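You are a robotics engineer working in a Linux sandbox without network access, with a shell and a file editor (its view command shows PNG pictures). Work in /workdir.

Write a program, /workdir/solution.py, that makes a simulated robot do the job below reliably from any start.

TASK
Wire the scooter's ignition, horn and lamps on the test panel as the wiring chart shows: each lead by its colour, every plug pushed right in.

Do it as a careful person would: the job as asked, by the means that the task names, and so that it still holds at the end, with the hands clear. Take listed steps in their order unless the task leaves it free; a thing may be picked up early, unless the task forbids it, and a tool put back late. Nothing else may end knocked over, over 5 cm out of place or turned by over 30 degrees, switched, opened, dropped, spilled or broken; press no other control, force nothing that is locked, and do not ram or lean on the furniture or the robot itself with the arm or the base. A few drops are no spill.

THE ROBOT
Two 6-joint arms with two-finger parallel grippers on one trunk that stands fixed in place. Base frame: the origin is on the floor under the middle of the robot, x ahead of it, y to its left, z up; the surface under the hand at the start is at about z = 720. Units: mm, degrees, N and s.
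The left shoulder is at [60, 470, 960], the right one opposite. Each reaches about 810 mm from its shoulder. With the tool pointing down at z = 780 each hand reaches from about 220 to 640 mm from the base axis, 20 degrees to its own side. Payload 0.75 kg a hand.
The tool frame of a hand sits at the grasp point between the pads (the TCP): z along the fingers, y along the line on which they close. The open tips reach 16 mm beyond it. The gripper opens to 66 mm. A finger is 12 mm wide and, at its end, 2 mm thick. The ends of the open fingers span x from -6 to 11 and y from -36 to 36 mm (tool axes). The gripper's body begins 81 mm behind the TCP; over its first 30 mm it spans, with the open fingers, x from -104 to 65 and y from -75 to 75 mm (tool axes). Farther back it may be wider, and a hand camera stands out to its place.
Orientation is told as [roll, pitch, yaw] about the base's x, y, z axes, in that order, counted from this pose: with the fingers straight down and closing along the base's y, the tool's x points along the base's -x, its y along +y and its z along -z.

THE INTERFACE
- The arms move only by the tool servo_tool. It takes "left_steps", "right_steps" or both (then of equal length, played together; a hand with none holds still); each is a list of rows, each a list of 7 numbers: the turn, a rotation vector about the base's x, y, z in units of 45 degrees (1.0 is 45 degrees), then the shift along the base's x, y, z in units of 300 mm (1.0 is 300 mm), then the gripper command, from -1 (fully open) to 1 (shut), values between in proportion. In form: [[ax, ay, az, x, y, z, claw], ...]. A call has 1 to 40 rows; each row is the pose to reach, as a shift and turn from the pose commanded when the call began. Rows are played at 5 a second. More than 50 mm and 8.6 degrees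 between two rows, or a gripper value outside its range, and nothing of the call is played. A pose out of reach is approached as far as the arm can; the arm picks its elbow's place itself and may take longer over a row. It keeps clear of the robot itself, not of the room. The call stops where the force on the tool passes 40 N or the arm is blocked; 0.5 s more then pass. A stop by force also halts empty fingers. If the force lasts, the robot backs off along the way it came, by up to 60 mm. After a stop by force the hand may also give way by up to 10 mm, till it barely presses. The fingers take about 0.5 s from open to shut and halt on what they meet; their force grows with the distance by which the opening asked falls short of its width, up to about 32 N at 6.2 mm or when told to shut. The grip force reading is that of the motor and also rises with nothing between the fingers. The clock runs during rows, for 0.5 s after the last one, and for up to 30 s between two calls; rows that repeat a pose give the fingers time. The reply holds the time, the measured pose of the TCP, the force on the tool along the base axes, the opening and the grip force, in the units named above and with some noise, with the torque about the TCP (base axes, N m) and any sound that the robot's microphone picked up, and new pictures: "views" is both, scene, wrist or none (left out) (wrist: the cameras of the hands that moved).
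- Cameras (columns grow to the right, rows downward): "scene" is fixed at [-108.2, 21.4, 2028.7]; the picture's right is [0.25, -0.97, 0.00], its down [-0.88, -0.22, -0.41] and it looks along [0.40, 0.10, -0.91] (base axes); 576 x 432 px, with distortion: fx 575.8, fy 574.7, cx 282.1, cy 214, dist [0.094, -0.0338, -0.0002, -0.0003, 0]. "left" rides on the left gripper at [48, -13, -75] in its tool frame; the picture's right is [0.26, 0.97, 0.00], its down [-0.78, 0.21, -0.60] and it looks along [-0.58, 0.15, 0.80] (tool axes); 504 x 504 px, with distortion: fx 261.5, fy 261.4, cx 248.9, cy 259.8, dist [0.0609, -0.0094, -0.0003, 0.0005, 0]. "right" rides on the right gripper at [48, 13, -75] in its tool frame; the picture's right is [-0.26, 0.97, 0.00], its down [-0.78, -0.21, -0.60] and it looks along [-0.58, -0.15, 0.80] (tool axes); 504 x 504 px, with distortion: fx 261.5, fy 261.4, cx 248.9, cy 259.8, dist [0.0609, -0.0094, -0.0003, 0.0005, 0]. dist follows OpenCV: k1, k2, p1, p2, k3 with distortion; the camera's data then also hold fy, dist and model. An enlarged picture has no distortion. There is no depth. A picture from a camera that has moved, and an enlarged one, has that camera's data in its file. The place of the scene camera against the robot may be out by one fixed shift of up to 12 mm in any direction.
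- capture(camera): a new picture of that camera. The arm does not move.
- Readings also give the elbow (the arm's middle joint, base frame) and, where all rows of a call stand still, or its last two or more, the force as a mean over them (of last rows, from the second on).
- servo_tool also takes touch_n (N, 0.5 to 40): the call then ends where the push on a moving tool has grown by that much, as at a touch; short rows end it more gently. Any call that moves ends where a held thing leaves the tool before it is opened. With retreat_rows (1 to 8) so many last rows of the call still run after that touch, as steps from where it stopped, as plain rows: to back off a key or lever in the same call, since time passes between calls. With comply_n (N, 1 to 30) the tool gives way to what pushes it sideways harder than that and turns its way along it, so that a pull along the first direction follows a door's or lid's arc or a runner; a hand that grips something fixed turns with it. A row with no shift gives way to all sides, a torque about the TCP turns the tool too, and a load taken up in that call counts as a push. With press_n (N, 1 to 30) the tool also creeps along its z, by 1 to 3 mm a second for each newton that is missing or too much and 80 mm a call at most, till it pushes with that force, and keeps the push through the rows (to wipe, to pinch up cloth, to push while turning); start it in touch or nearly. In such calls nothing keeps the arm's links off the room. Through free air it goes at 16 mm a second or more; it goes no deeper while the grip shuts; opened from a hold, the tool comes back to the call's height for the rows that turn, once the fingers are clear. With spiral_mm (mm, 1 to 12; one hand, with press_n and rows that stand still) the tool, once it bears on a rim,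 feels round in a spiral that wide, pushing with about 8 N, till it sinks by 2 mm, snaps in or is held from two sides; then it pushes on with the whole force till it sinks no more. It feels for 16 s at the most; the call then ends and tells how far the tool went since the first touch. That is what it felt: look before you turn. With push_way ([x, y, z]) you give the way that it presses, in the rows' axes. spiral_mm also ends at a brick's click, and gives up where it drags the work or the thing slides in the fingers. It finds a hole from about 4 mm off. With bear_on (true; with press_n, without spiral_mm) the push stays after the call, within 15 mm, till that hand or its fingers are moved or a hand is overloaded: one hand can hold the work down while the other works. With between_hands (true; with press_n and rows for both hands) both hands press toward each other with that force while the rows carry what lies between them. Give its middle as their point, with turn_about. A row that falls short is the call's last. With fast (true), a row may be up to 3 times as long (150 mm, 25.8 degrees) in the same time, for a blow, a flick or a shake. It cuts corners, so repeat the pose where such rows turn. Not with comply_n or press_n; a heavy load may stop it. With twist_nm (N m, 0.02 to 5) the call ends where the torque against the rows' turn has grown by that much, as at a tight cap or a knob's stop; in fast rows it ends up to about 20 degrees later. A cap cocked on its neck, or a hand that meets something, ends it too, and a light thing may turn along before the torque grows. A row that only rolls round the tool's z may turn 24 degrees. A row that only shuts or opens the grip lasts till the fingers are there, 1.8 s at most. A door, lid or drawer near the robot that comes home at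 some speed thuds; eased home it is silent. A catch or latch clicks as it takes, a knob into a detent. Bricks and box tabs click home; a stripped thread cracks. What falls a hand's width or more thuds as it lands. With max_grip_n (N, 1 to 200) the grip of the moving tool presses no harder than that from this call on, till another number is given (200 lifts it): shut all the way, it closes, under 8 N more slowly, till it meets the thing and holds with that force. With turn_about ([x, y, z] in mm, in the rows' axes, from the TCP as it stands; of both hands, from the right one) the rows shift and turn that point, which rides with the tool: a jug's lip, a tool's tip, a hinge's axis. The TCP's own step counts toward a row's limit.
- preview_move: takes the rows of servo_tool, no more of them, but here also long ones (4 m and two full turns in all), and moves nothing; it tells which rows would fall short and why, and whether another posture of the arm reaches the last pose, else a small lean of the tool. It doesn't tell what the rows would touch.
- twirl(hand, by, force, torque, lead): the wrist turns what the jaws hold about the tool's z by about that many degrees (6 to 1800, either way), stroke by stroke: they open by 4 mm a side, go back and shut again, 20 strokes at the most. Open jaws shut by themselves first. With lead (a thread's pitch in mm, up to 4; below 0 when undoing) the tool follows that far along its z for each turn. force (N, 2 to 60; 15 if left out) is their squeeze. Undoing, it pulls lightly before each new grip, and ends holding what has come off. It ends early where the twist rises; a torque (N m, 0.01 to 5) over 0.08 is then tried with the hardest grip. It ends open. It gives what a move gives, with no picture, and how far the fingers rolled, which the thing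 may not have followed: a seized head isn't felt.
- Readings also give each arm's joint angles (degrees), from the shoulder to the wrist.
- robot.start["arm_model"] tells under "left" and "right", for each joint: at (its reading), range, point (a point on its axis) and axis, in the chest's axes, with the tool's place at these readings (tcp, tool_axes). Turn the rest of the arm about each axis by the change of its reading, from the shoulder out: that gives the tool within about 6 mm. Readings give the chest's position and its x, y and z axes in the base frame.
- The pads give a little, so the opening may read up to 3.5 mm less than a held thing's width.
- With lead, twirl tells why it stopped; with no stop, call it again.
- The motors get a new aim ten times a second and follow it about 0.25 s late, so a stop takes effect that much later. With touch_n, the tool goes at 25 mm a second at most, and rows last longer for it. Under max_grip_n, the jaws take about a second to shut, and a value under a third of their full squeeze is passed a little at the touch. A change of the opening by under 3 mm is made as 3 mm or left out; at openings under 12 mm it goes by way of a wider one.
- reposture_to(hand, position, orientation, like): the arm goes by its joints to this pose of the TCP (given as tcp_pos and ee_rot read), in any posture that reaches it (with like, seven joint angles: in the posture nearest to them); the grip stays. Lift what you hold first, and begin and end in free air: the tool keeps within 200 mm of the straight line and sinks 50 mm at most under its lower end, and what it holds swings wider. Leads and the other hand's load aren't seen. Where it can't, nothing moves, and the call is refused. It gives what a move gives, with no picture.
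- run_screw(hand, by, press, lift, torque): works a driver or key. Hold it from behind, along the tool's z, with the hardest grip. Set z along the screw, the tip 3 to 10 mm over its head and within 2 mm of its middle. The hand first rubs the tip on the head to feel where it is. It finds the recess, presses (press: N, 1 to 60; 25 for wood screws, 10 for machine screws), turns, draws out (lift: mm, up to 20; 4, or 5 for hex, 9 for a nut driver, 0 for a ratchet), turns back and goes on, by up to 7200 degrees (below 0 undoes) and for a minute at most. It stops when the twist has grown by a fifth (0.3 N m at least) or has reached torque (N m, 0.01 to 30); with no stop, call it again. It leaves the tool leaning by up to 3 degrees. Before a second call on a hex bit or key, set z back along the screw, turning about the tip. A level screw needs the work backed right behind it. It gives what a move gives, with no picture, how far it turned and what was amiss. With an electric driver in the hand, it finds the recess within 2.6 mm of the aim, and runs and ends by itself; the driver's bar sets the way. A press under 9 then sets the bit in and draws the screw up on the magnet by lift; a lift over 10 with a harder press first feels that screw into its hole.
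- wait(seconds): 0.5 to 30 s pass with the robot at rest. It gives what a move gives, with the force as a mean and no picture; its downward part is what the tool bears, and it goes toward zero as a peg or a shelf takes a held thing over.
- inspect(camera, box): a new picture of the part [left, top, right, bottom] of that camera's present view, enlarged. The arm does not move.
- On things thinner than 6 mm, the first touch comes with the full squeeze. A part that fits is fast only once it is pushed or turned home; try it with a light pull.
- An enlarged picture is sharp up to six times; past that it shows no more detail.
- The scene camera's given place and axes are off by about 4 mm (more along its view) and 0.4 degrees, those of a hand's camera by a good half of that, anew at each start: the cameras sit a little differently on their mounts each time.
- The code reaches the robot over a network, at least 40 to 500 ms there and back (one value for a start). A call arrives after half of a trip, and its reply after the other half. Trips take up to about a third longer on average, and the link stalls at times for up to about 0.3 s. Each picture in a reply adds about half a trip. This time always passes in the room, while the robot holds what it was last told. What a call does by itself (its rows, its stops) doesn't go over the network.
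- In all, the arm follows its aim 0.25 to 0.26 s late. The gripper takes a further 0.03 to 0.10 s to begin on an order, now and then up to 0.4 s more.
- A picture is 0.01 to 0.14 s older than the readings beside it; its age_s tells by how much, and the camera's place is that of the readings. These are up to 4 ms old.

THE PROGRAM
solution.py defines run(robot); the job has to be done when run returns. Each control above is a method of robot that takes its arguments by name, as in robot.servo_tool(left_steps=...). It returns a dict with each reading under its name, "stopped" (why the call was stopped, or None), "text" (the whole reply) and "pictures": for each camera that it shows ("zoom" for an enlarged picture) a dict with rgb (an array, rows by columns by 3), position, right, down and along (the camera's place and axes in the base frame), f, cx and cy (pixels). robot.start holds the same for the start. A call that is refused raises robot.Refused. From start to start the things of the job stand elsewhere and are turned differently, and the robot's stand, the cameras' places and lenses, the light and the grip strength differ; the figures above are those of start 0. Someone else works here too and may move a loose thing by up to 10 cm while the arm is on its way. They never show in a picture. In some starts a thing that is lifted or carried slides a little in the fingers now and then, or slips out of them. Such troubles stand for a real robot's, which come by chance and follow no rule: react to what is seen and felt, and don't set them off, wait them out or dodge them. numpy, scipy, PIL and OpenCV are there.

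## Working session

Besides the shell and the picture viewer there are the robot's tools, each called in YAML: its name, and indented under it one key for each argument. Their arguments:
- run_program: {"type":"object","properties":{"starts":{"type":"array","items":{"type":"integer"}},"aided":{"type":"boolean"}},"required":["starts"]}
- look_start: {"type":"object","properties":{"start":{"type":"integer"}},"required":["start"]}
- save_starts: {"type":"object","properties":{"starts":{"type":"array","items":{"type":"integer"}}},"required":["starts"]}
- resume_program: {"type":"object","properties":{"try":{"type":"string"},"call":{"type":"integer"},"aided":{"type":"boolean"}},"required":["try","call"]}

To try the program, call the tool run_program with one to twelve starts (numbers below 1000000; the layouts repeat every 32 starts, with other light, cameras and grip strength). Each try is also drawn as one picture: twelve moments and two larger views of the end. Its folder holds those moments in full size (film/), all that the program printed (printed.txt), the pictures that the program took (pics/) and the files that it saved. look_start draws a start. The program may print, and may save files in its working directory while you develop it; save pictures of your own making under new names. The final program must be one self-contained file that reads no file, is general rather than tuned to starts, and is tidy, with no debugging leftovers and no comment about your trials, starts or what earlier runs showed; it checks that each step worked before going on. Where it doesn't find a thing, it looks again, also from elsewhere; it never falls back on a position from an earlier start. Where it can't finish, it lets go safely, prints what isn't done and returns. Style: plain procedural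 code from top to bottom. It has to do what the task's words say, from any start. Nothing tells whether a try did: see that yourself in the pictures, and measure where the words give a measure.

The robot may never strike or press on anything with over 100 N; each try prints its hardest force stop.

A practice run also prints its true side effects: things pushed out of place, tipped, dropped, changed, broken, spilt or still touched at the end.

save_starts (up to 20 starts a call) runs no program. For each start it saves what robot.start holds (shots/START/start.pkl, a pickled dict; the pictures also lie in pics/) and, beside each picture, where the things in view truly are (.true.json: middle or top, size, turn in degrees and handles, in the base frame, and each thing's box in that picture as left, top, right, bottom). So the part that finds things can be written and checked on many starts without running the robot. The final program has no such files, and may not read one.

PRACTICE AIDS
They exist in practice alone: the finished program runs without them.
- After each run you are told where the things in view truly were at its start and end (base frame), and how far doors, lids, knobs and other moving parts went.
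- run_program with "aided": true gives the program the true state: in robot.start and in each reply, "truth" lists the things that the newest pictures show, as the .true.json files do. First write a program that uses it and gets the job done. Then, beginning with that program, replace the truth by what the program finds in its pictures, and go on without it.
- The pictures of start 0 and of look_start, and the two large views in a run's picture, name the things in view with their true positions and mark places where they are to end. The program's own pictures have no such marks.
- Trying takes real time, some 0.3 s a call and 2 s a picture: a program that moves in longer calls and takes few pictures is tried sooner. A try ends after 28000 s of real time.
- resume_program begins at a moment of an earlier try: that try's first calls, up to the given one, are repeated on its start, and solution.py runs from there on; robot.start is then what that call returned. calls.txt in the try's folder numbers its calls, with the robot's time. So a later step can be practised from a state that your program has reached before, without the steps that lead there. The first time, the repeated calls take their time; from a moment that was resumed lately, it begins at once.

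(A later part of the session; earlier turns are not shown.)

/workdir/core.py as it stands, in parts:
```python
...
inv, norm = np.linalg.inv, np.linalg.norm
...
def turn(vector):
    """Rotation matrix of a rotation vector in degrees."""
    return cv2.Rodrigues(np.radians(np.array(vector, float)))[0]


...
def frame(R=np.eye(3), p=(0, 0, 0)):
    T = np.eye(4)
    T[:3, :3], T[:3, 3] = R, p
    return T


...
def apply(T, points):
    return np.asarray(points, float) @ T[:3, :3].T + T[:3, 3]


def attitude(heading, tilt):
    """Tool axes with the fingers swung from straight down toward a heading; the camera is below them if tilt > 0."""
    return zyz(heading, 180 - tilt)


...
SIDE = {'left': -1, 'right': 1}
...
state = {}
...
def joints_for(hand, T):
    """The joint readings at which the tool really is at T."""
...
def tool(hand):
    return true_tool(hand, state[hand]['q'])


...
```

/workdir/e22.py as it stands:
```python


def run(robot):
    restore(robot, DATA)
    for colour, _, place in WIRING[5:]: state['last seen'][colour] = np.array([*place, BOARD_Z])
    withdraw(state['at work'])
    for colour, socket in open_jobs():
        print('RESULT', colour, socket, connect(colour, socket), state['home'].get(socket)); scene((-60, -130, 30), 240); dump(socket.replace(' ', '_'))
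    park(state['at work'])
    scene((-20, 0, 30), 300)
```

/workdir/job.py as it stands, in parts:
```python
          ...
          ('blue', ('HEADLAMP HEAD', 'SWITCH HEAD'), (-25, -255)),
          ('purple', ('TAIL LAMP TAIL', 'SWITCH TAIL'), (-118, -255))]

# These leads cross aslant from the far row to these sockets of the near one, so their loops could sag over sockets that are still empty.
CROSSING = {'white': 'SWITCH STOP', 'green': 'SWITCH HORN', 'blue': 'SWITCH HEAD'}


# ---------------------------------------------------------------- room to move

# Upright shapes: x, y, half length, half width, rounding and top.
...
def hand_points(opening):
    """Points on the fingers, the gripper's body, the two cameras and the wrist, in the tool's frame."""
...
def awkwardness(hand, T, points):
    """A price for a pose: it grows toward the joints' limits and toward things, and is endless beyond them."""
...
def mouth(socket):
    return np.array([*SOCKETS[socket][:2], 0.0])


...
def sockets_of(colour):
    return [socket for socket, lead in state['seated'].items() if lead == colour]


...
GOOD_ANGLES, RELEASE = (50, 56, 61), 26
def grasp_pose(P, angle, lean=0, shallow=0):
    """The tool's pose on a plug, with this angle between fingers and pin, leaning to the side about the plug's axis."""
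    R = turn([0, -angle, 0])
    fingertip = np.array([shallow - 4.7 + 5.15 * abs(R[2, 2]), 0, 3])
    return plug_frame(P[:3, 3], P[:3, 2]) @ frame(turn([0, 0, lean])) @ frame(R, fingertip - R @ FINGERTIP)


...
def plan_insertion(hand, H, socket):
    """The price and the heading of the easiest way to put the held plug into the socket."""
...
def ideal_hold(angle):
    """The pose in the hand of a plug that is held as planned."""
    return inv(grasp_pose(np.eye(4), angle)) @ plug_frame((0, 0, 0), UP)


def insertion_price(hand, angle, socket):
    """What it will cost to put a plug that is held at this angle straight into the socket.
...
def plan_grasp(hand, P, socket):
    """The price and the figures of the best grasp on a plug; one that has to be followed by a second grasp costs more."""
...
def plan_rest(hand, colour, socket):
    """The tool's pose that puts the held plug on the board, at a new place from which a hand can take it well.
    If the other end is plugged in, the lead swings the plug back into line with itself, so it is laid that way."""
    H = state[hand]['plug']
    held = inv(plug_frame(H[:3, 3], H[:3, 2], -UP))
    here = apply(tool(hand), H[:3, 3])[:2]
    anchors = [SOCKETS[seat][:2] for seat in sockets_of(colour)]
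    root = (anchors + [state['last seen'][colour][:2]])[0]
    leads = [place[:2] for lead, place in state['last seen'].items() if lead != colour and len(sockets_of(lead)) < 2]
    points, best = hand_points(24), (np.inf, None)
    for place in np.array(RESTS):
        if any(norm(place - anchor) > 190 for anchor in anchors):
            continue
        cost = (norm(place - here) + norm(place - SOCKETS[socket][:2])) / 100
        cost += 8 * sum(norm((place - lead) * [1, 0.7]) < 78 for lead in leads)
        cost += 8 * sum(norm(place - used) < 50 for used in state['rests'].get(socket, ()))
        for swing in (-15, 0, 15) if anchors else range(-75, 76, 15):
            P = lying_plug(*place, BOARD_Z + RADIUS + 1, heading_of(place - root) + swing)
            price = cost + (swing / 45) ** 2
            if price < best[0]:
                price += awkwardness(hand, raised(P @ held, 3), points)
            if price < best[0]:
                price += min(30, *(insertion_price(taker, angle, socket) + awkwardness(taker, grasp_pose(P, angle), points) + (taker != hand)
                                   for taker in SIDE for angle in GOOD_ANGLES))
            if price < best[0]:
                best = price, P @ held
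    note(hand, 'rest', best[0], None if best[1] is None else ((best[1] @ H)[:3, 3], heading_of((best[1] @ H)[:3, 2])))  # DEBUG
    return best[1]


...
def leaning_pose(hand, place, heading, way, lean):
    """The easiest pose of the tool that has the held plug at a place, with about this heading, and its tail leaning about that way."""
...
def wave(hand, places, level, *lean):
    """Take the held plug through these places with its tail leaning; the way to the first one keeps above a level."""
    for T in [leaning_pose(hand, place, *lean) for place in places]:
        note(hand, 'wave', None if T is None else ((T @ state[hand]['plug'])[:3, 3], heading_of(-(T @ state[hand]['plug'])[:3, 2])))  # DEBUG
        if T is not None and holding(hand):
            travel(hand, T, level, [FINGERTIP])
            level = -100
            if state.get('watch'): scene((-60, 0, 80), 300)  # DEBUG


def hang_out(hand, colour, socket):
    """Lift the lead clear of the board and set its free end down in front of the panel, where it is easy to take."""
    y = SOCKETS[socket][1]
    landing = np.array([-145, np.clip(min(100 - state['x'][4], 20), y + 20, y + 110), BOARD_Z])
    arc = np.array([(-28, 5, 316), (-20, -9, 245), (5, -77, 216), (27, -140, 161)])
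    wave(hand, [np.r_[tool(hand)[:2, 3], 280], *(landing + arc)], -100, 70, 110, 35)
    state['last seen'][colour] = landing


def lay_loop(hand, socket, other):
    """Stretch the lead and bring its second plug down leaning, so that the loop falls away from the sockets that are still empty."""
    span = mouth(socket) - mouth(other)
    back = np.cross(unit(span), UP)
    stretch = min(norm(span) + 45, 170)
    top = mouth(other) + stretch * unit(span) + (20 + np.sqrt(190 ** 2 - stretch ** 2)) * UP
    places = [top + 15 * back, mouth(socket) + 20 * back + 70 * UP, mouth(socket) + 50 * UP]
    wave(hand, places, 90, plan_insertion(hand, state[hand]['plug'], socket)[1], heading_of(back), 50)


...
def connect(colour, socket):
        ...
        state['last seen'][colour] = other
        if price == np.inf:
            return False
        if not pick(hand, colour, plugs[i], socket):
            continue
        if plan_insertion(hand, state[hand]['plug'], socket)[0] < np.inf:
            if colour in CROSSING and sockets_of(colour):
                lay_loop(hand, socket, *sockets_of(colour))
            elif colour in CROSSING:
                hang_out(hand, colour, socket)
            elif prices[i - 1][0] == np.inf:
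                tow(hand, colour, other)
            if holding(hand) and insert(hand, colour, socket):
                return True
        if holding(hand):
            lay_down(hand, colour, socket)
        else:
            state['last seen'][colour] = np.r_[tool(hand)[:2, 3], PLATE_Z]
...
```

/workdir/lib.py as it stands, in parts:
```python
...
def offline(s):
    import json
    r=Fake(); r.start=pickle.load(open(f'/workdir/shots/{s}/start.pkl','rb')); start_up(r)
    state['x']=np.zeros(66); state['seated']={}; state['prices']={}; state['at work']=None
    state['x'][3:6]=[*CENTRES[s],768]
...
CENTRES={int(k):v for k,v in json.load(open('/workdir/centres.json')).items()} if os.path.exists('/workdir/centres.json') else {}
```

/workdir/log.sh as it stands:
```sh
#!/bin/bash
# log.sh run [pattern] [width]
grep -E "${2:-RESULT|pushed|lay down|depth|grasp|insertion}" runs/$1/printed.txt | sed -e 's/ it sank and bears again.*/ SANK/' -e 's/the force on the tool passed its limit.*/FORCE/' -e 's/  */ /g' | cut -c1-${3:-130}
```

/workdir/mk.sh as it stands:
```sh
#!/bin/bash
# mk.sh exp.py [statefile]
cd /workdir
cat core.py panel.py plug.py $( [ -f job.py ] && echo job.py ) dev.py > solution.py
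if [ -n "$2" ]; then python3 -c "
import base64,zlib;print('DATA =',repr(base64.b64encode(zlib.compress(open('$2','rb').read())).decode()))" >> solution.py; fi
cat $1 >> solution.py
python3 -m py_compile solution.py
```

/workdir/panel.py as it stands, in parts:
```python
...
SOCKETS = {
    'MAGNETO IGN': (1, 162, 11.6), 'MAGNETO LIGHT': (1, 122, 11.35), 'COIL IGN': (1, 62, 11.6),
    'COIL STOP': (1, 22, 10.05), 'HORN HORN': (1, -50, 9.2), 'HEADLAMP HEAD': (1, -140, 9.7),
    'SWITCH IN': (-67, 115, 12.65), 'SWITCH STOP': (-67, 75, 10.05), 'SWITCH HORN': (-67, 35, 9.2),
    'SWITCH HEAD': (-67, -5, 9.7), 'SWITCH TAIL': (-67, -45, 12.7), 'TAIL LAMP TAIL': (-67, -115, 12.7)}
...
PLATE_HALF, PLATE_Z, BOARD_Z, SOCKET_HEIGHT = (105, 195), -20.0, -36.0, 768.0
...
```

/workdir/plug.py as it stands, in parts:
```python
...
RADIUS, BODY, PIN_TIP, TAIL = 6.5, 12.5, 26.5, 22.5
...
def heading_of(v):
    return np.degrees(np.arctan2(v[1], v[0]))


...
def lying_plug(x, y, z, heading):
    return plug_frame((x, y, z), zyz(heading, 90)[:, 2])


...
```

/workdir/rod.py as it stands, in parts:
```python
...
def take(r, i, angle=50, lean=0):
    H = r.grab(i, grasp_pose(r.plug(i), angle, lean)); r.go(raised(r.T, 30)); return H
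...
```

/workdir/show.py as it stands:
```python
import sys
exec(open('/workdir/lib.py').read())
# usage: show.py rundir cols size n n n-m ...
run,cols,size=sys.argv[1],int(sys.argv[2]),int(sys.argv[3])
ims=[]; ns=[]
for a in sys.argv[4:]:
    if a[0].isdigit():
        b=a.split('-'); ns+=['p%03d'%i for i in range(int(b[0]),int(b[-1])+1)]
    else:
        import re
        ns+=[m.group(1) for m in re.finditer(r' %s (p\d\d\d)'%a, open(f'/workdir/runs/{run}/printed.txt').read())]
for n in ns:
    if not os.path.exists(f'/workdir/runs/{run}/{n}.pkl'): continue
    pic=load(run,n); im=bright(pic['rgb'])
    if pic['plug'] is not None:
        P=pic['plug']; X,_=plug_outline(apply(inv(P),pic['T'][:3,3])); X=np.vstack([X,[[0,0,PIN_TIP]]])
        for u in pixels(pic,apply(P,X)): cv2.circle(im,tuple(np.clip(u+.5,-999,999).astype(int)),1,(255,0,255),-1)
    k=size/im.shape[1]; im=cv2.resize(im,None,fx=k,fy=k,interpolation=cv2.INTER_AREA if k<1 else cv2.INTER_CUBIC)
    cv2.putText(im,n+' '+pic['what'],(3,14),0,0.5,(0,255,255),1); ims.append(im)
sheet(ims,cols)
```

```bash
cd /workdir && cp job.py job_v9.py && python3 - <<'E'
s=open('job.py').read()
old=s[s.index('def hang_out('):s.index('def lay_loop(')]
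new='''def hang_out(hand, colour, socket):
    """Lift the lead clear of the board and set its free end down beside the panel, pointing a way that makes it easy to take."""
    y = SOCKETS[socket][1]
    landing, way = (-145, np.clip(min(100 - state['x'][4], 20), y + 20, y + 110), BOARD_Z), 110
    if colour not in CROSSING:
        landing, way = (10, -252, BOARD_Z), -60
    arc = apply(frame(turn([0, 0, way]), landing), [(14, 25, 316), (-2, 22, 245), (-74, 22, 216), (-141, 23, 161)])
    wave(hand, [np.r_[tool(hand)[:2, 3], 280], *arc], -100, np.clip(way, 0, 70), way, 35)
    state['last seen'][colour] = np.array(landing)


'''
s=s.replace(old,new)
s=s.replace("            elif colour in CROSSING:\n                hang_out","            elif colour in HUNG_OUT and not sockets_of(colour):\n                hang_out")
s=s.replace("'blue': 'SWITCH HEAD'}\n","'blue': 'SWITCH HEAD'}\n\n# The free ends of these leads would be dragged to places where they are hard to take.\nHUNG_OUT = [*CROSSING, 'purple']\n")
open('job.py','w').write(s)
import numpy as np
a=np.radians(-110);R=np.array([[np.cos(a),-np.sin(a)],[np.sin(a),np.cos(a)]])
print(np.array([(-28, 5), (-20, -9), (5, -77), (27, -140)])@R.T)
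E
cat lib.py | head -60
cat > t40.py <<'E'
exec(open('/workdir/lib.py').read())
import sys
def note(*a,**k): pass
for s in eval(sys.argv[1]):
    offline(s); state['seated']={k:'red' for k in SOCKETS if 'TAIL' not in k}; state['last seen']={}
    out=''
    hand='right'; state[hand]['plug']=H=ideal_hold(53)
    state[hand]['q']=joints_for(hand,frame(attitude(90,40),(-118,-263,10)))
    def wave(hand,places,level,*lean):
        global out
        out+=' hang '+''.join('-' if leaning_pose(hand,p,*lean) is None else '+' for p in places)
    hang_out(hand,'purple','TAIL LAMP TAIL')
    state['seated']['TAIL LAMP TAIL']='x'
    for h in (-45,-60,-80):
        P=lying_plug(10,-245,BOARD_Z+RADIUS+1,h)
        out+=' |%d'%h
        for hand in SIDE:
            out+=' %s G%.1f'%(hand[0],plan_grasp(hand,P,'SWITCH TAIL')[0])
    print(s,CENTRES[s],out,flush=True)
E
timeout 550 python3 t40.py "[1,3,5,13,17,19,23,25,30]"
```

```text
[[  14.27502712   24.60129267]
 [  -1.61683072   21.87203371]
 [ -74.06643252   21.63708793]
 [-140.79151078   22.5111193 ]]
import os
for f in ('core.py','panel.py','plug.py','job.py','dev.py'):
    exec(open('/workdir/'+f).read())
def load(run,n):
    d=pickle.load(open(f'/workdir/runs/{run}/{n}.pkl','rb')); state.update(d.get('state',{})); 
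    if 'marks' not in state: state['marks']=draw_marks()
    pic=d['pic']
    if 'png' in pic: pic['rgb']=cv2.imdecode(np.frombuffer(pic['png'],np.uint8),1)
    pic['plug']=d.get('plug'); pic['what']=d.get('what','')
    return pic
def bright(rgb,g=0.7): return (255*(rgb[:,:,::-1]/255.)**g).astype(np.uint8).copy()
def overlay(pic,P,k=3,half=40,g=0.7):
    im=cv2.resize(bright(pic['rgb'],g),None,fx=k,fy=k,interpolation=cv2.INTER_CUBIC)
    X,_=plug_outline(apply(inv(P),pic['T'][:3,3])); X=np.vstack([X,[[0,0,PIN_TIP]]])
    for u in pixels(pic,apply(P,X)): cv2.circle(im,tuple(((u+.5)*k).astype(int)),1,(255,0,255),-1)
    c=(pixels(pic,P[:3,3])+.5)*k; s=half*k*pic['f']/norm(P[:3,3]-pic['T'][:3,3])
    M=np.array([[s/200,0,c[0]-s],[0,s/200,c[1]-s]])
    return cv2.warpAffine(im,M,(400,400),flags=cv2.WARP_INVERSE_MAP|cv2.INTER_LINEAR)
def sheet(ims,cols,name='m'):
    H=max(i.shape[0] for i in ims);W=max(i.shape[1] for i in ims)
    ims=[np.pad(i,((0,H-i.shape[0]),(0,W-i.shape[1]),(0,0))) for i in ims]
    while len(ims)%cols: ims.append(ims[0]*0)
    cv2.imwrite(f'/workdir/tmp/{name}.png',np.vstack([np.hstack(ims[i:i+cols]) for i in range(0,len(ims),cols)]))
class Fake: pass
def offline(s):
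    import json
    r=Fake(); r.start=pickle.load(open(f'/workdir/shots/{s}/start.pkl','rb')); start_up(r)
    state['x']=np.zeros(66); state['seated']={}; state['prices']={}; state['at work']=None
    state['x'][3:6]=[*CENTRES[s],768]
import json
CENTRES={int(k):v for k,v in json.load(open('/workdir/centres.json')).items()} if os.path.exists('/workdir/centres.json') else {}
1 [541.0, 147.0]  hang +++++ |-45 l Ginf r G14.1 |-60 l Ginf r G18.4 |-80 l Ginf r G16.4
3 [396.0, 81.0]  hang +++++ |-45 l Ginf r G13.4 |-60 l Ginf r G13.4 |-80 l Ginf r G13.5
5 [385.0, 132.0]  hang +++++ |-45 l G26.1 r G13.7 |-60 l Ginf r G13.7 |-80 l Ginf r G13.9
13 [541.0, 97.0]  hang +++++ |-45 l Ginf r G10.0 |-60 l Ginf r G13.7 |-80 l Ginf r G12.4
17 [489.0, 47.0]  hang +++++ |-45 l Ginf r G8.5 |-60 l Ginf r G9.9 |-80 l Ginf r G10.0
19 [441.0, 169.0]  hang +++++ |-45 l G16.3 r G12.6 |-60 l Ginf r G12.7 |-80 l Ginf r G12.3
23 [386.0, 163.0]  hang +++++ |-45 l G21.0 r G13.9 |-60 l Ginf r G13.9 |-80 l G26.6 r G14.0
25 [433.0, 66.0]  hang +++++ |-45 l Ginf r G12.5 |-60 l Ginf r G12.5 |-80 l Ginf r G12.7
30 [546.0, 104.0]  hang +++++ |-45 l Ginf r G10.6 |-60 l Ginf r G14.5 |-80 l Ginf r G13.3
```

```bash
cd /workdir && cat > t41.py <<'E'
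exec(open('/workdir/lib.py').read())
import sys
def note(*a,**k): pass
place=eval(sys.argv[2])
hs=list(range(-180,180,30))
print('       ',' '.join('%9d'%h for h in hs))
for s in eval(sys.argv[1]):
    offline(s); state['seated']={k:'red' for k in SOCKETS if k!='SWITCH TAIL'}; state['last seen']={}
    out=''
    for h in hs:
        P=lying_plug(*place,BOARD_Z+RADIUS+1,h)
        out+=' '+'/'.join('%4.1f'%min(99,plan_grasp(hand,P,'SWITCH TAIL')[0]) for hand in SIDE)
    print('%2d'%s,'%3d %3d'%tuple(CENTRES[s]),out,flush=True)
E
(timeout 560 python3 t41.py "[1,3,13,19,23,25]" "(-60,-250)" > tmp/a.txt &  timeout 560 python3 t41.py "[1,3,13,19,23,25]" "(-150,-150)" > tmp/b.txt; wait); cat tmp/a.txt tmp/b.txt
```

```text
             -180      -150      -120       -90       -60       -30         0        30        60        90       120       150
 1 541 147  99.0/13.1 99.0/13.0 99.0/13.0 99.0/13.1 15.9/ 9.9 99.0/ 6.8 99.0/ 4.7 99.0/ 7.6 99.0/ 6.8 23.1/ 5.1 99.0/ 6.5 99.0/11.8
 3 396  81  99.0/ 8.2 99.0/13.4 99.0/13.4 99.0/13.4 32.7/ 9.2 99.0/13.4 99.0/13.4 99.0/14.9 99.0/ 7.2 32.4/ 6.2 99.0/ 5.3 99.0/ 5.3
13 541  97  99.0/10.7 99.0/10.7 99.0/10.8 99.0/10.7 99.0/ 5.0 99.0/ 4.2 99.0/ 2.6 99.0/ 6.0 99.0/ 3.8 99.0/ 3.2 99.0/ 3.4 99.0/ 7.0
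19 441 169  16.0/10.0 20.1/12.0 19.5/12.1 19.2/12.0 11.0/ 7.8  7.0/ 6.9  7.6/ 3.9 16.7/ 5.4 17.0/ 6.4 13.6/ 5.0 12.4/ 3.9 12.7/ 5.6
23 386 163  17.3/10.0 19.5/13.9 20.0/13.9 18.7/13.9 12.8/10.3 15.4/13.9 18.6/13.9 19.0/14.2 16.9/ 9.0 15.1/ 6.9 14.7/ 5.7 14.4/ 6.0
25 433  66  99.0/ 7.9 99.0/12.5 99.0/12.6 99.0/12.5 99.0/ 7.5 99.0/ 7.4 99.0/ 4.4 99.0/ 6.2 99.0/ 4.9 99.0/ 5.4 99.0/ 4.4 99.0/ 4.5
             -180      -150      -120       -90       -60       -30         0        30        60        90       120       150
 1 541 147  10.7/13.5 12.3/13.1  9.9/13.1  3.3/13.2  6.5/13.9  2.8/ 8.4  2.2/ 5.1  6.4/ 5.9 11.0/ 8.8 11.1/ 4.9 10.9/ 7.2 10.2/10.4
 3 396  81  28.3/15.7 28.1/17.4 25.3/15.6 27.3/17.1 34.8/14.5 35.0/15.8 99.0/19.0 34.7/23.8 25.8/21.1 27.7/ 9.3 28.2/ 9.0 27.3/ 9.5
13 541  97  13.5/10.8 16.9/10.8 11.5/10.8  4.4/10.8  7.6/ 7.5  3.2/ 3.5  4.9/ 2.5 13.0/ 4.0 14.7/ 5.8 12.6/ 2.6 12.0/ 4.6 11.6/ 6.2
19 441 169  11.2/12.3 11.2/12.2 11.1/12.2  5.2/12.2  9.0/12.3 12.3/13.5 13.0/14.4 12.2/13.6 11.1/11.0 12.0/ 5.0 11.1/ 7.3 11.1/ 8.3
23 386 163  15.6/16.4 17.3/19.0 17.4/19.5 18.1/18.2 22.3/16.4 19.8/16.3 20.4/20.0 25.3/99.0 18.3/22.1 18.6/16.1 18.9/ 9.5 15.7/10.1
25 433  66  17.1/12.9 19.3/14.0 16.1/12.5  8.6/ 9.7 15.0/11.6 19.9/14.7 24.7/15.5 20.0/16.2 15.5/11.9 15.5/ 4.8 15.9/ 8.1 15.9/ 8.1
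```

```bash
cd /workdir && cat > t42.py <<'E'
exec(open('/workdir/lib.py').read())
import sys
def note(*a,**k): pass
first,second=sys.argv[2:4]
places=[(-150,y) for y in (-240,-200,-160,-40,0,40,80)]+[(-130,0),(-130,40)]+[(x,-240) for x in (-100,-60,-20,20,60,100)]
A=mouth(first)[:2]
places=[p for p in places if 90<norm(p-A)<215]
print('          ',' '.join('%9s'%('%d,%d'%p) for p in places))
print('          ',' '.join('%9d'%heading_of(p-A) for p in places))
def direct(hand,P):
    best=99
    for angle in GOOD_ANGLES:
        onward=insertion_price(hand,angle,second)
        if onward>30: continue
        for opening,shallow in ((32,0),(24,1.4)):
            pts=hand_points(opening)
            for lean in (0,-12,12,-24,24,-36,36):
                G=grasp_pose(P,angle,lean,shallow); price=onward+shallow*1.5+4*(1+G[2,2])
                if price<best: best=min(best,price+awkwardness(hand,G,pts))
    return best
for s in eval(sys.argv[1]):
    offline(s); state['seated']={k:'red' for k in SOCKETS if k!=second}; state['last seen']={}
    out=''
    for p in places:
        P=lying_plug(*p,BOARD_Z+RADIUS+1,heading_of(p-A))
        out+=' '+'/'.join('%4.1f'%direct(hand,P) for hand in SIDE).replace('99.0','  - ')
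    print('%2d'%s,'%3d %3d'%tuple(CENTRES[s]),out,flush=True)
E
L="[5,14,23,8,3,0,25,24,11,22,19,6,17,27,20,21,13,30,1]"
(timeout 560 python3 t42.py $L "TAIL LAMP TAIL" "SWITCH TAIL" > tmp/a.txt &  timeout 560 python3 t42.py $L "SWITCH TAIL" "TAIL LAMP TAIL" > tmp/b.txt; wait); cat tmp/a.txt tmp/b.txt
```

```text
           -150,-240 -150,-200 -150,-160  -150,-40    -150,0   -150,40   -150,80    -130,0   -130,40 -100,-240  -60,-240  -20,-240   20,-240   60,-240  100,-240
                -123      -134      -151       137       125       118       113       118       112      -104       -86       -69       -55       -44       -36
 5 385 132    - /  -    - /  -    - /  -    - /  -    - /  -    - /  -    - /  -    - /  -    - /  -    - /  -    - /  -    - /  -    - /  -    - /  -    - /  - 
14 389 145    - /  -    - /  -    - /  -    - /  -    - /  -    - /  -    - /  -    - /  -    - /  -    - /  -    - /  -    - /  -    - /  -    - /  -    - /  - 
23 386 163    - /  -    - /  -    - /  -    - /  -    - /  -    - /  -    - /  -    - /  -    - /  -    - /  -    - /  -    - /  -    - /  -    - /  -    - /  - 
 8 393 106    - /  -    - /  -    - /  -    - /  -    - /  -    - /  -    - /  -    - /  -    - /  -    - /  -    - /  -    - /  -    - /  -    - /  -    - /  - 
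 3 396  81    - /  -    - /  -    - /  -    - /  -    - /  -    - /  -    - /  -    - /  -    - /  -    - /  -    - /  -    - /  -    - /  -    - /  -    - /  - 
 0 399 127    - /  -    - /  -    - /  -    - /  -    - /  -    - /  -    - /  -    - /  -    - /  -    - /  -    - /  -    - /  -    - /  -    - /  -    - /  - 
25 433  66    - /  -    - /  -    - /  -    - /  -    - /  -    - /15.3   - /16.4   - /15.4   - /  -    - /15.6   - /  -    - /  -    - /  -    - /  -    - /  - 
24 441  73    - /  -    - /  -    - /  -    - /  -    - /  -  17.0/13.4 16.5/14.9 20.4/13.3   - /  -    - /13.4   - /  -    - /  -    - /  -    - /  -    - /  - 
11 444  99    - /  -    - /  -    - /  -    - /  -    - /  -  14.5/13.4 14.4/  -  16.2/12.7   - /  -  17.6/12.6   - /  -    - /  -    - /  -    - /  -    - /  - 
22 437 127    - /  -    - /  -    - /  -    - /  -    - /  -  14.2/16.6 14.2/  -  15.0/14.6   - /  -  15.8/14.2   - /  -    - /  -    - /  -    - /  -    - /  - 
19 441 169    - /  -    - /  -    - /  -    - /  -    - /  -  12.1/  -  12.1/  -  12.5/  -    - /  -  13.2/17.1   - /  -    - /  -    - /  -    - /  -    - /  - 
 6 444 183    - /  -    - /  -    - /  -    - /  -    - /  -  11.6/  -  11.7/  -  12.0/  -    - /  -  12.7/  -    - /  -    - /  -    - /  -    - /  -    - /  - 
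17 489  47    - /  -    - /  -    - /  -    - /  -    - /  -  14.3/ 9.7 11.4/11.1   - / 9.6   - /  -    - / 9.7   - /  -    - /  -    - /  -    - /  -    - /  - 
27 485  81    - /  -    - /  -    - /  -    - /  -    - /  -  11.0/11.1 10.1/  -    - /10.4   - /  -    - /10.2   - /  -    - /  -    - /  -    - /  -    - /  - 
20 487 106    - /  -    - /  -    - /  -    - /  -    - /  -  10.0/  -   9.6/  -  12.7/11.7   - /  -    - /11.2   - /  -    - /  -    - /  -    - /  -    - /  - 
21 496 127    - /  -    - /  -    - /  -    - /  -    - /  -   9.5/  -   9.4/  -  11.5/  -    - /  -  12.9/13.3   - /  -    - /  -    - /  -    - /  -    - /  - 
13 541  97    - /  -    - /  -    - /  -    - /  -    - /  -  12.3/  -  10.6/  -    - /  -    - /  -    - /13.5   - /  -    - /  -    - /  -    - /  -    - /  - 
30 546 104    - /  -    - /  -    - /  -    - /  -    - /  -  12.0/  -  10.5/  -    - /  -    - /  -    - /  -    - /  -    - /  -    - /  -    - /  -    - /  - 
 1 541 147    - /  -    - /  -    - /  -    - /  -    - /  -   9.8/  -   9.4/  -  12.4/  -    - /  -    - /  -    - /  -    - /  -    - /  -    - /  -    - /  - 
           -150,-240 -150,-200 -150,-160    -150,0   -150,40   -150,80   -130,40 -100,-240  -60,-240  -20,-240   20,-240
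                -113      -118      -125       151       134       123       126       -99       -87       -76       -65
 5 385 132    - / 9.3   - / 8.6   - /  -    - /  -    - /  -    - /  -    - /  -    - / 5.3   - / 7.4   - / 7.7   - /  - 
14 389 145    - / 6.7   - / 9.3   - /  -    - /  -    - /  -    - /  -    - /  -    - / 5.6   - / 7.9   - / 8.3   - /  - 
23 386 163    - / 9.9   - /10.7   - /  -    - /  -    - /  -    - /  -    - /  -    - / 6.3   - / 8.7   - / 9.3   - /  - 
 8 393 106    - / 5.5   - / 8.1   - /  -    - /  -    - /  -    - /  -    - /  -    - / 5.1   - / 7.1   - / 7.3   - /  - 
 3 396  81    - / 5.7   - / 8.0   - /  -    - /  -    - /  -    - /  -    - /  -    - / 5.3   - / 7.1   - / 7.2   - /  - 
 0 399 127    - / 5.4   - / 8.6   - /  -    - /  -    - /  -    - /  -    - /  -    - / 5.3   - / 7.4   - / 7.8   - /  - 
25 433  66  16.5/ 5.3 14.9/ 7.7   - /  -    - /  -    - /  -    - /  -    - /  -    - / 4.9   - / 6.8   - / 7.0   - /  - 
24 441  73  14.5/ 5.3 13.3/ 7.8   - /  -    - /  -    - /  -    - /  -    - /  -    - / 5.0   - / 6.9   - / 7.2   - /  - 
11 444  99  12.8/ 5.3 12.3/ 8.4   - /  -    - /  -    - /  -    - /  -    - /  -  13.7/ 5.2 15.6/ 7.4   - / 7.9   - /  - 
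22 437 127  12.7/ 5.6 13.9/ 9.6   - /  -    - /  -    - /  -    - /  -    - /  -  12.7/ 5.9 15.3/ 8.3 20.9/ 9.0   - /  - 
19 441 169   9.0/ 7.5 11.0/  -    - /  -    - /  -    - /  -    - /  -    - /  -   8.8/11.0 10.9/11.2 11.6/12.0   - /  - 
 6 444 183   7.1/ 9.0  9.3/  -    - /  -    - /  -    - /  -    - /  -    - /  -   6.9/  -   8.9/  -   9.4/  -    - /  - 
17 489  47    - / 4.4   - / 7.1   - /  -    - /  -    - /  -    - /  -    - /  -    - / 4.2   - / 6.3   - / 6.7   - /  - 
27 485  81    - / 4.4 10.8/ 7.8   - /  -    - /  -    - /  -    - /  -    - /  -    - / 4.6   - / 6.9   - / 7.6   - /  - 
20 487 106  10.2/ 4.8  9.7/ 9.4   - /  -    - /  -    - /  -    - /  -    - /  -  12.1/ 5.4   - / 8.2   - / 9.1   - /  - 
21 496 127   9.2/ 6.0  9.0/  -    - /  -    - /  -    - /  -    - /  -    - /  -  10.2/ 8.1   - / 9.6   - /10.6   - /  - 
13 541  97    - / 6.4 12.7/  -    - /  -    - /  -    - /  -    - /  -    - /  -    - / 9.5   - /10.1   - /11.7   - /  - 
30 546 104    - / 7.3 12.3/  -    - /  -    - /  -    - /  -    - /  -    - /  -    - /10.4   - /11.6   - /  -    - /  - 
 1 541 147   9.8/  -   9.6/  -    - /  -    - /  -    - /  -    - /  -    - /  -  11.5/  -    - /  -    - /  -    - /  - 
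```

```bash
cd /workdir && python3 - <<'E'
s=open('job.py').read()
old=s[s.index('def hang_out('):s.index('def lay_loop(')]
new='''def hang_out(hand, colour, socket):
    """Lift the lead clear of the board and set its free end down in front of the panel, pointing a way that makes it easy to take."""
    y = SOCKETS[socket][1]
    if colour in CROSSING:
        landing, way, heading = (-145, np.clip(min(100 - state['x'][4], 20), y + 20, y + 110), BOARD_Z), 110, 70
    else:
        landing, way, heading = (-138, y - 203, BOARD_Z), -110, -10
    arc = apply(frame(turn([0, 0, way]), landing), np.multiply([(14, 25, 316), (-2, 22, 245), (-74, 22, 216), (-141, 23, 161)], [1, np.sign(way), 1]))
    wave(hand, [np.r_[tool(hand)[:2, 3], 280], *arc], -100, heading, way, 35)
    state['last seen'][colour] = np.array(landing)


'''
s=s.replace(old,new)
s=s.replace("('purple', ('TAIL LAMP TAIL', 'SWITCH TAIL'), (-118, -255))","('purple', ('SWITCH TAIL', 'TAIL LAMP TAIL'), (-70, -255))")
open('job.py','w').write(s)
E
cat > t40.py <<'E'
exec(open('/workdir/lib.py').read())
import sys
def note(*a,**k): pass
for s in eval(sys.argv[1]):
    offline(s); state['seated']={k:'red' for k in SOCKETS if 'TAIL' not in k}; state['last seen']={}
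    out=' first l%.1f/%d r%.1f/%d'%(*plan_insertion('left',ideal_hold(53),'SWITCH TAIL'),*plan_insertion('right',ideal_hold(53),'SWITCH TAIL'))
    hand='right'; state[hand]['plug']=H=ideal_hold(53)
    state[hand]['q']=joints_for(hand,frame(attitude(90,40),(-70,-263,10)))
    def wave(hand,places,level,*lean):
        global out
        Ts=[leaning_pose(hand,p,*lean) for p in places]
        out+=' hang '+' '.join('-' if T is None else '%d/%d'%(heading_of(T[:3,2]),joints_for(hand,T)[5]) for T in Ts)
    hang_out(hand,'purple','SWITCH TAIL')
    state['seated']['SWITCH TAIL']='x'
    for h in (-95,-110,-125):
        P=lying_plug(-128,-220,BOARD_Z+RADIUS+1,h)
        out+=' |%d'%h
        for hand in SIDE:
            price,plan=plan_grasp(hand,P,'TAIL LAMP TAIL')
            out+=' %s%.1f/%s'%(hand[0],price,plan and plan[1])
    print(s,CENTRES[s],out,flush=True)
E
(timeout 550 python3 t40.py "[1,3,5,13,17]" > tmp/a.txt & timeout 550 python3 t40.py "[19,6,23,25,30]" > tmp/b.txt; wait); cat tmp/a.txt tmp/b.txt; sed -i 's/^    withdraw(state/    state["watch"] = True; withdraw(state/' e22.py; ./mk.sh e22.py runs/035_start65/SWITCH_HEAD.pkl
```

```text
1 [541.0, 147.0]  first l0.2/20 r2.4/30 hang 10/133 10/140 16/139 0/144 0/141 |-95 l7.8/50 r10.4/105 |-110 l8.5/61 r10.4/105 |-125 l11.9/61 r10.4/105
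3 [396.0, 81.0]  first linf/-130 r2.3/100 hang 10/143 10/149 3/143 3/143 -23/142 |-95 l15.1/50 r7.8/56 |-110 l16.3/56 r5.2/61 |-125 l21.4/56 r5.2/61
5 [385.0, 132.0]  first l5.0/60 r2.3/100 hang 10/144 10/149 3/141 3/139 5/148 |-95 l19.1/75 r12.1/61 |-110 l15.7/56 r5.5/61 |-125 l17.6/56 r5.5/61
13 [541.0, 97.0]  first l0.9/15 r0.8/25 hang 10/135 10/141 16/141 16/143 16/146 |-95 l9.8/50 r8.2/61 |-110 l14.2/56 r9.9/90 |-125 linf/None r9.9/90
17 [489.0, 47.0]  first l1.4/5 r0.1/20 hang 10/138 10/142 16/146 3/139 3/142 |-95 l15.2/56 r6.1/61 |-110 l16.0/56 r4.2/61 |-125 linf/None r4.3/61
19 [441.0, 169.0]  first l0.3/40 r1.3/35 hang 10/139 10/145 16/147 16/146 0/147 |-95 l8.7/50 r10.4/90 |-110 l8.3/61 r10.4/90 |-125 l8.8/61 r10.4/90
6 [444.0, 183.0]  first l0.2/35 r1.6/35 hang 10/139 10/144 16/146 16/144 0/144 |-95 l8.0/50 r10.0/90 |-110 l6.6/61 r10.0/90 |-125 l6.9/61 r10.0/90
23 [386.0, 163.0]  first l2.4/65 r2.6/100 hang 10/143 10/148 3/139 3/135 5/144 |-95 l18.1/75 r12.8/75 |-110 l15.8/56 r6.9/61 |-125 l16.8/75 r6.8/61
25 [433.0, 66.0]  first l5.4/35 r1.3/40 hang 10/141 10/146 3/140 3/141 -9/141 |-95 l12.1/50 r7.0/61 |-110 l14.5/61 r4.9/61 |-125 l18.6/61 r4.9/61
30 [546.0, 104.0]  first l0.8/15 r1.0/25 hang 10/134 10/140 16/141 16/142 16/144 |-95 l9.6/50 r9.1/61 |-110 l14.0/56 r10.0/90 |-125 linf/None r10.0/90
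```

```bash
cd /workdir && python3 - <<'E'
s=open('job.py').read()
old=s[s.index('def hang_out('):s.index('def lay_loop(')]
new='''def hang_out(hand, colour, socket):
    """Lift the lead clear of the board and set its free end down in front of the panel, pointing a way that makes it easy to take."""
    y = SOCKETS[socket][1]
    if colour in CROSSING:
        landing, way, heading, lean = (-145, np.clip(min(100 - state['x'][4], 20), y + 20, y + 110), BOARD_Z), 110, 70, 35
    else:
        landing, way, heading, lean = (-138, y - 200, BOARD_Z), -110, -90, 60
    side = 22 * (colour in CROSSING)
    arc = apply(frame(turn([0, 0, way]), landing), [(14, side, 316), (-2, side, 245), (-74, side, 216), (-141, side, 161)])
    wave(hand, [np.r_[tool(hand)[:2, 3], 280], *arc], -100, heading, way, lean)
    state['last seen'][colour] = np.array(landing)


'''
s=s.replace(old,new)
open('job.py','w').write(s)
E
timeout 550 python3 t40.py "[1,3]"; ./mk.sh e22.py runs/035_start65/SWITCH_HEAD.pkl
```

```text
1 [541.0, 147.0]  first l0.2/20 r2.4/30 hang 8/143 8/151 89/134 33/134 23/134 |-95 l7.8/50 r10.4/105 |-110 l8.5/61 r10.4/105 |-125 l11.9/61 r10.4/105
3 [396.0, 81.0]  first linf/-130 r2.3/100 hang 89/134 89/143 89/143 89/145 89/147 |-95 l15.1/50 r7.8/56 |-110 l16.3/56 r5.2/61 |-125 l21.4/56 r5.2/61
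```

resume_program:
  try: "runs/035_start65"
  call: 519

```text
start 65: the program ran to its end; ended at 1086 s after 97 calls; force stops 0; side effects: none; picture: runs/038_start65/film.png
truly, at the start (base frame, mm): red lead middle [627.0, 482.0, 735.0]; red plug middle [604.0, 398.0, 739.0], turned 1.0 degrees; red plug middle [652.0, 399.0, 739.0], turned 1.0 degrees; yellow lead middle [537.0, 481.0, 735.0]; yellow plug middle [514.0, 397.0, 739.0], turned 1.0 degrees; yellow plug middle [562.0, 397.0, 739.0], turned 1.0 degrees; white lead middle [446.0, 480.0, 735.0]; white plug middle [424.0, 396.0, 739.0], turned 1.0 degrees; white plug middle [472.0, 396.0, 739.0], turned 1.0 degrees; green lead middle [635.0, -186.0, 735.0]; green plug middle [610.0, -103.0, 739.0], turned 1.0 degrees; green plug middle [658.0, -102.0, 739.0], turned 1.0 degrees; blue lead middle [545.0, -188.0, 735.0]; blue plug middle [520.0, -104.0, 739.0], turned 1.0 degrees; blue plug middle [568.0, -104.0, 739.0], turned 1.0 degrees; purple lead middle [455.0, -189.0, 735.0]
truly, at the end (base frame, mm): red lead middle [579.0, 271.0, 839.0]; red plug middle [542.0, 310.0, 779.0], turned -165.0 degrees; red plug middle [543.0, 210.0, 780.0], turned -126.0 degrees; yellow lead middle [521.0, 293.0, 850.0]; yellow plug middle [474.0, 262.0, 779.0], turned -171.0 degrees; yellow plug middle [542.0, 270.0, 779.0], turned -159.0 degrees; white lead middle [515.0, 208.0, 794.0]; white plug middle [475.0, 222.0, 779.0], turned 80.0 degrees; white plug middle [544.0, 170.0, 779.0], turned -153.0 degrees; green lead middle [515.0, 120.0, 789.0]; green plug middle [545.0, 98.0, 779.0], turned 30.0 degrees; green plug middle [475.0, 182.0, 779.0], turned -134.0 degrees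; blue lead middle [530.0, 70.0, 795.0]; blue plug middle [546.0, 8.0, 779.0], turned 19.0 degrees; blue plug middle [476.0, 142.0, 779.0], turned -155.0 degrees; purple lead middle [521.0, 70.0, 831.0]
1 -1.00] | -86 -50 39 q -59 47 80 59 61 -117 g 25.5
1000.9 l short  4.15 | -86 -50 39 q -59 47 80 59 61 -117 g 25.5
1014.3 l pushed  B 12 [0.6 0.7 28.1] 11 * 25 [0.6 1.3 26.8] 26 * | -71 -46 44 q -57 48 79 60 61 -117 g 5.9
1018.3 l plug p017 purple 0.75 0.73 [-66.9 -44.7 12.0] [-0.01 -0.01 -1.00] | -77 -52 64 q -58 46 78 59 63 -116 g 25.9
1018.3 l short  -0.37 | -77 -52 64 q -58 46 78 59 63 -116 g 25.9
1018.3 l withdraw  32.00 | -77 -52 64 q -58 46 78 59 63 -116 g 25.9
RESULT purple SWITCH TAIL True True
1022.0 l scene p018 | -100 -63 84 q -61 43 79 57 66 -116 g 25.9
dumped SWITCH_TAIL at 1022.0
1031.3 r overlook p019 [-138.0 -245.0 -36.0] 15 | -130 -240 134 q 48 36 67 -2 76 2 g 65.5
1031.3 r plug p020 purple 0.99 0.90 [-119.1 -177.2 -23.9] [-0.64 -0.66 -0.39] | -130 -239 134 q 48 36 67 -2 76 2 g 65.5
1031.3 l options  ((4.19, left)) | -230 295 271 q -6 -20 114 -1 87 -10 g 65.8
1037.5 l grasp  4.19 (24, 50, 24, 1.40) [-119.1 -177.2 -23.9] -134.02 | -230 296 271 q -6 -20 114 -1 87 -10 g 65.8
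1043.0 l plug p021 purple 0.88 0.65 [-119.2 -176.6 -23.9] [-0.63 -0.67 -0.40] | -130 -152 14 q -47 50 70 -24 46 -69 g 24.1
1047.0 l plug p022 purple 0.98 0.88 [-119.0 -176.5 -24.8] [-0.64 -0.66 -0.39] | -120 -165 -6 q -47 54 64 -25 45 -69 g 24.1
1050.2 l down  [-0.07 0.07 -0.01 -0.42 0.06 -0.04] | -118 -169 -13 q -47 56 62 -26 45 -68 g 24.1
1053.4 l held p023 0.78 0.48 True [1.4 -0.0 14.3] 50.09 | -118 -170 14 q -47 53 62 -25 48 -69 g 12.6
1053.4 l insertion  0.55 -5 | -118 -170 14 q -47 53 62 -25 48 -69 g 12.6
1058.4 l held p024 0.69 0.13 False [1.4 -0.0 14.3] 50.09 | -75 -115 68 q -58 43 81 65 43 -99 g 12.6
1061.4 l over p025 7 | -77 -114 45 q -59 46 81 68 43 -104 g 12.6
1061.4 l held p026 0.73 0.15 True [1.3 -0.0 14.7] 50.65 | -77 -114 45 q -59 46 81 68 43 -104 g 12.6
1067.8 l enter  [1.4 -0.9 7.0] [-0.0 0.1 3.5] [-0.40 0.65 -0.43] [1.0 -1.0 -2.8] | -77 -115 34 q -59 48 80 69 43 -105 g 12.6
1074.9 l pushed  B 3 [0.3 0.0 -8.3] 4  9 [-0.4 -0.2 -13.2] 8 * 17 [-0.9 -0.1 -14.4] 14 * | -77 -114 23 q -59 49 80 69 43 -106 g 12.6
1078.9 l plug p027 purple 0.90 0.76 [-67.3 -114.9 12.2] [0.01 0.00 -1.00] | -88 -115 40 q -60 46 82 68 44 -105 g 25.5
1078.9 l short  -0.43 | -88 -115 40 q -60 46 82 68 44 -105 g 25.5
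1078.9 l withdraw  32.00 | -88 -115 40 q -60 46 82 68 44 -105 g 25.5
RESULT purple TAIL LAMP TAIL True True
1080.8 l scene p028 | -111 -114 60 q -62 42 86 67 46 -106 g 25.5
dumped TAIL_LAMP_TAIL at 1080.8
1085.9 l scene p029 | -231 293 271 q -6 -20 115 -1 86 -10 g 65.8
```

```bash
cd /workdir; ./log.sh 038_start65 "RESULT|grasp|STOP|rest|options|insertion|wave|short|withdraw|scene|pushed|over|enter" 200 | head -40; python3 show.py 038_start65 4 480 scene
```

```text
 911.9 l withdraw 32.00 | -88 -13 34 q -59 47 92 76 63 -134 g 25.5
 923.2 r overlook p001 [-70.0 -255.0 -36.0] 8 | -67 -252 129 q 42 46 49 -2 84 2 g 65.8
 923.2 l options ((4.77, right), (4.15, right)) | -230 297 267 q -6 -20 115 -1 86 -10 g 65.8
 923.2 r grasp 4.77 (32, 56, 0, 0) [-68.9 -253.1 -28.1] 89.88 | -66 -251 130 q 42 46 49 -2 84 2 g 65.8
 945.2 r wave ([-68.2 -261.9 280.0], -110.00) | -68 -262 9 q 32 43 86 42 39 91 g 12.2
 950.0 l scene p007 | -231 297 266 q -6 -20 115 -1 86 -9 g 65.8
 950.0 r wave ([-142.8 -258.2 280.0], -90.00) | -68 -260 293 q 47 33 42 -15 91 144 g 12.2
 952.5 l scene p008 | -231 297 266 q -6 -20 115 -1 86 -9 g 65.8
 952.5 r wave ([-137.3 -243.1 209.0], -90.00) | -146 -261 296 q 50 17 66 -9 82 135 g 12.2
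 954.8 l scene p009 | -231 297 266 q -6 -20 115 -1 86 -9 g 65.8
 954.8 r wave ([-112.7 -175.5 180.0], -90.00) | -139 -250 221 q 47 28 64 0 85 139 g 12.2
 957.1 l scene p010 | -231 297 267 q -6 -20 115 -1 86 -9 g 65.8
 957.1 r wave ([-89.8 -112.5 125.0], -90.00) | -118 -180 193 q 54 37 54 -9 76 138 g 12.2
 959.4 l scene p011 | -232 297 267 q -6 -20 115 -1 86 -9 g 65.8
 959.4 r insertion 2.36 25 | -96 -121 135 q 59 47 50 -21 63 139 g 12.2
 967.0 r over p013 7 | -75 -52 45 q 64 59 60 -78 30 98 g 12.2
 971.4 r enter [2.0 -1.2 6.9] [-0.0 -0.3 3.8] [0.34 0.41 -0.74] [0.8 0.9 -1.2] | -77 -50 36 q 65 60 59 -79 31 99 g 12.2
 980.8 r pushed B 3 [0.1 0.0 -4.8] 4 4 [-0.3 0.4 -7.5] 7 9 [0.1 0.3 -9.7] 10 13 [-0.6 0.5 -9.9] 11 | -78 -50 27 q 65 62 58 -79 31 99 g 12.6
 986.4 r withdraw 32.00 | -90 -53 44 q 66 58 63 -79 32 100 g 25.5
1000.9 l short 4.15 | -86 -50 39 q -59 47 80 59 61 -117 g 25.5
1014.3 l pushed B 12 [0.6 0.7 28.1] 11 * 25 [0.6 1.3 26.8] 26 * | -71 -46 44 q -57 48 79 60 61 -117 g 5.9
1018.3 l short -0.37 | -77 -52 64 q -58 46 78 59 63 -116 g 25.9
1018.3 l withdraw 32.00 | -77 -52 64 q -58 46 78 59 63 -116 g 25.9
RESULT purple SWITCH TAIL True True
1022.0 l scene p018 | -100 -63 84 q -61 43 79 57 66 -116 g 25.9
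1031.3 r overlook p019 [-138.0 -245.0 -36.0] 15 | -130 -240 134 q 48 36 67 -2 76 2 g 65.5
1031.3 l options ((4.19, left)) | -230 295 271 q -6 -20 114 -1 87 -10 g 65.8
1037.5 l grasp 4.19 (24, 50, 24, 1.40) [-119.1 -177.2 -23.9] -134.02 | -230 296 271 q -6 -20 114 -1 87 -10 g 65.8
1053.4 l insertion 0.55 -5 | -118 -170 14 q -47 53 62 -25 48 -69 g 12.6
1061.4 l over p025 7 | -77 -114 45 q -59 46 81 68 43 -104 g 12.6
1067.8 l enter [1.4 -0.9 7.0] [-0.0 0.1 3.5] [-0.40 0.65 -0.43] [1.0 -1.0 -2.8] | -77 -115 34 q -59 48 80 69 43 -105 g 12.6
1074.9 l pushed B 3 [0.3 0.0 -8.3] 4 9 [-0.4 -0.2 -13.2] 8 * 17 [-0.9 -0.1 -14.4] 14 * | -77 -114 23 q -59 49 80 69 43 -106 g 12.6
1078.9 l short -0.43 | -88 -115 40 q -60 46 82 68 44 -105 g 25.5
1078.9 l withdraw 32.00 | -88 -115 40 q -60 46 82 68 44 -105 g 25.5
RESULT purple TAIL LAMP TAIL True True
1080.8 l scene p028 | -111 -114 60 q -62 42 86 67 46 -106 g 25.5
1085.9 l scene p029 | -231 293 271 q -6 -20 115 -1 86 -10 g 65.8
```

View /workdir/tmp/m.png

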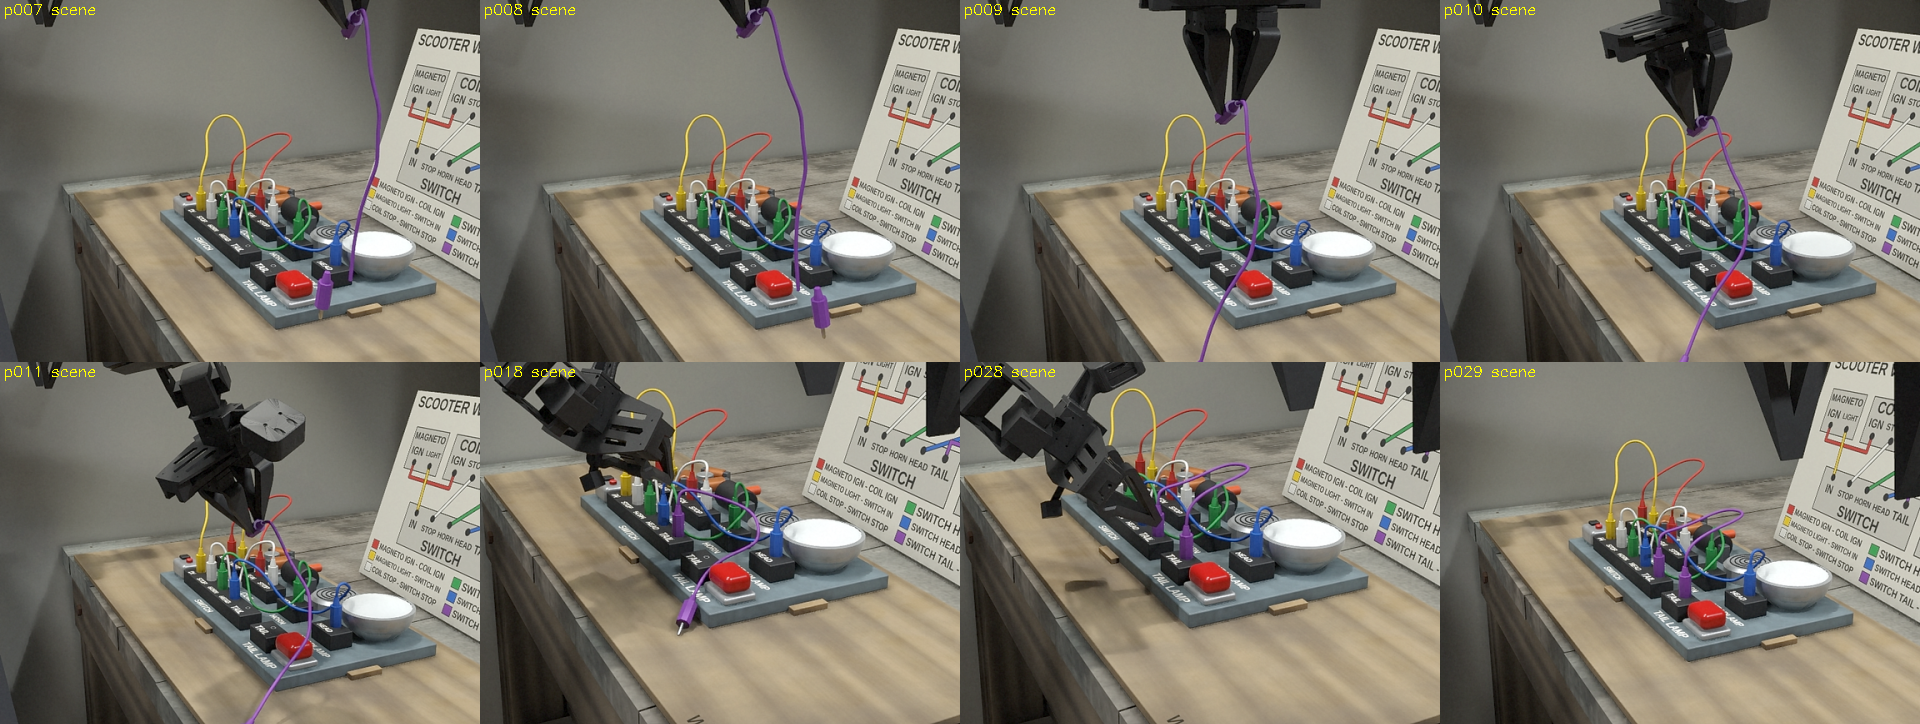

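```bash
cd /workdir && sed -i 's/norm(place - anchor) > 190/norm(place - anchor) > 205/' job.py && sed -i 's/scene((-60, 0, 80), 300)  # DEBUG/scene((-60, -130, 60), 300)  # DEBUG/' job.py && ./mk.sh e22.py runs/035_start67/SWITCH_HEAD.pkl
```

```text
(no output)
```

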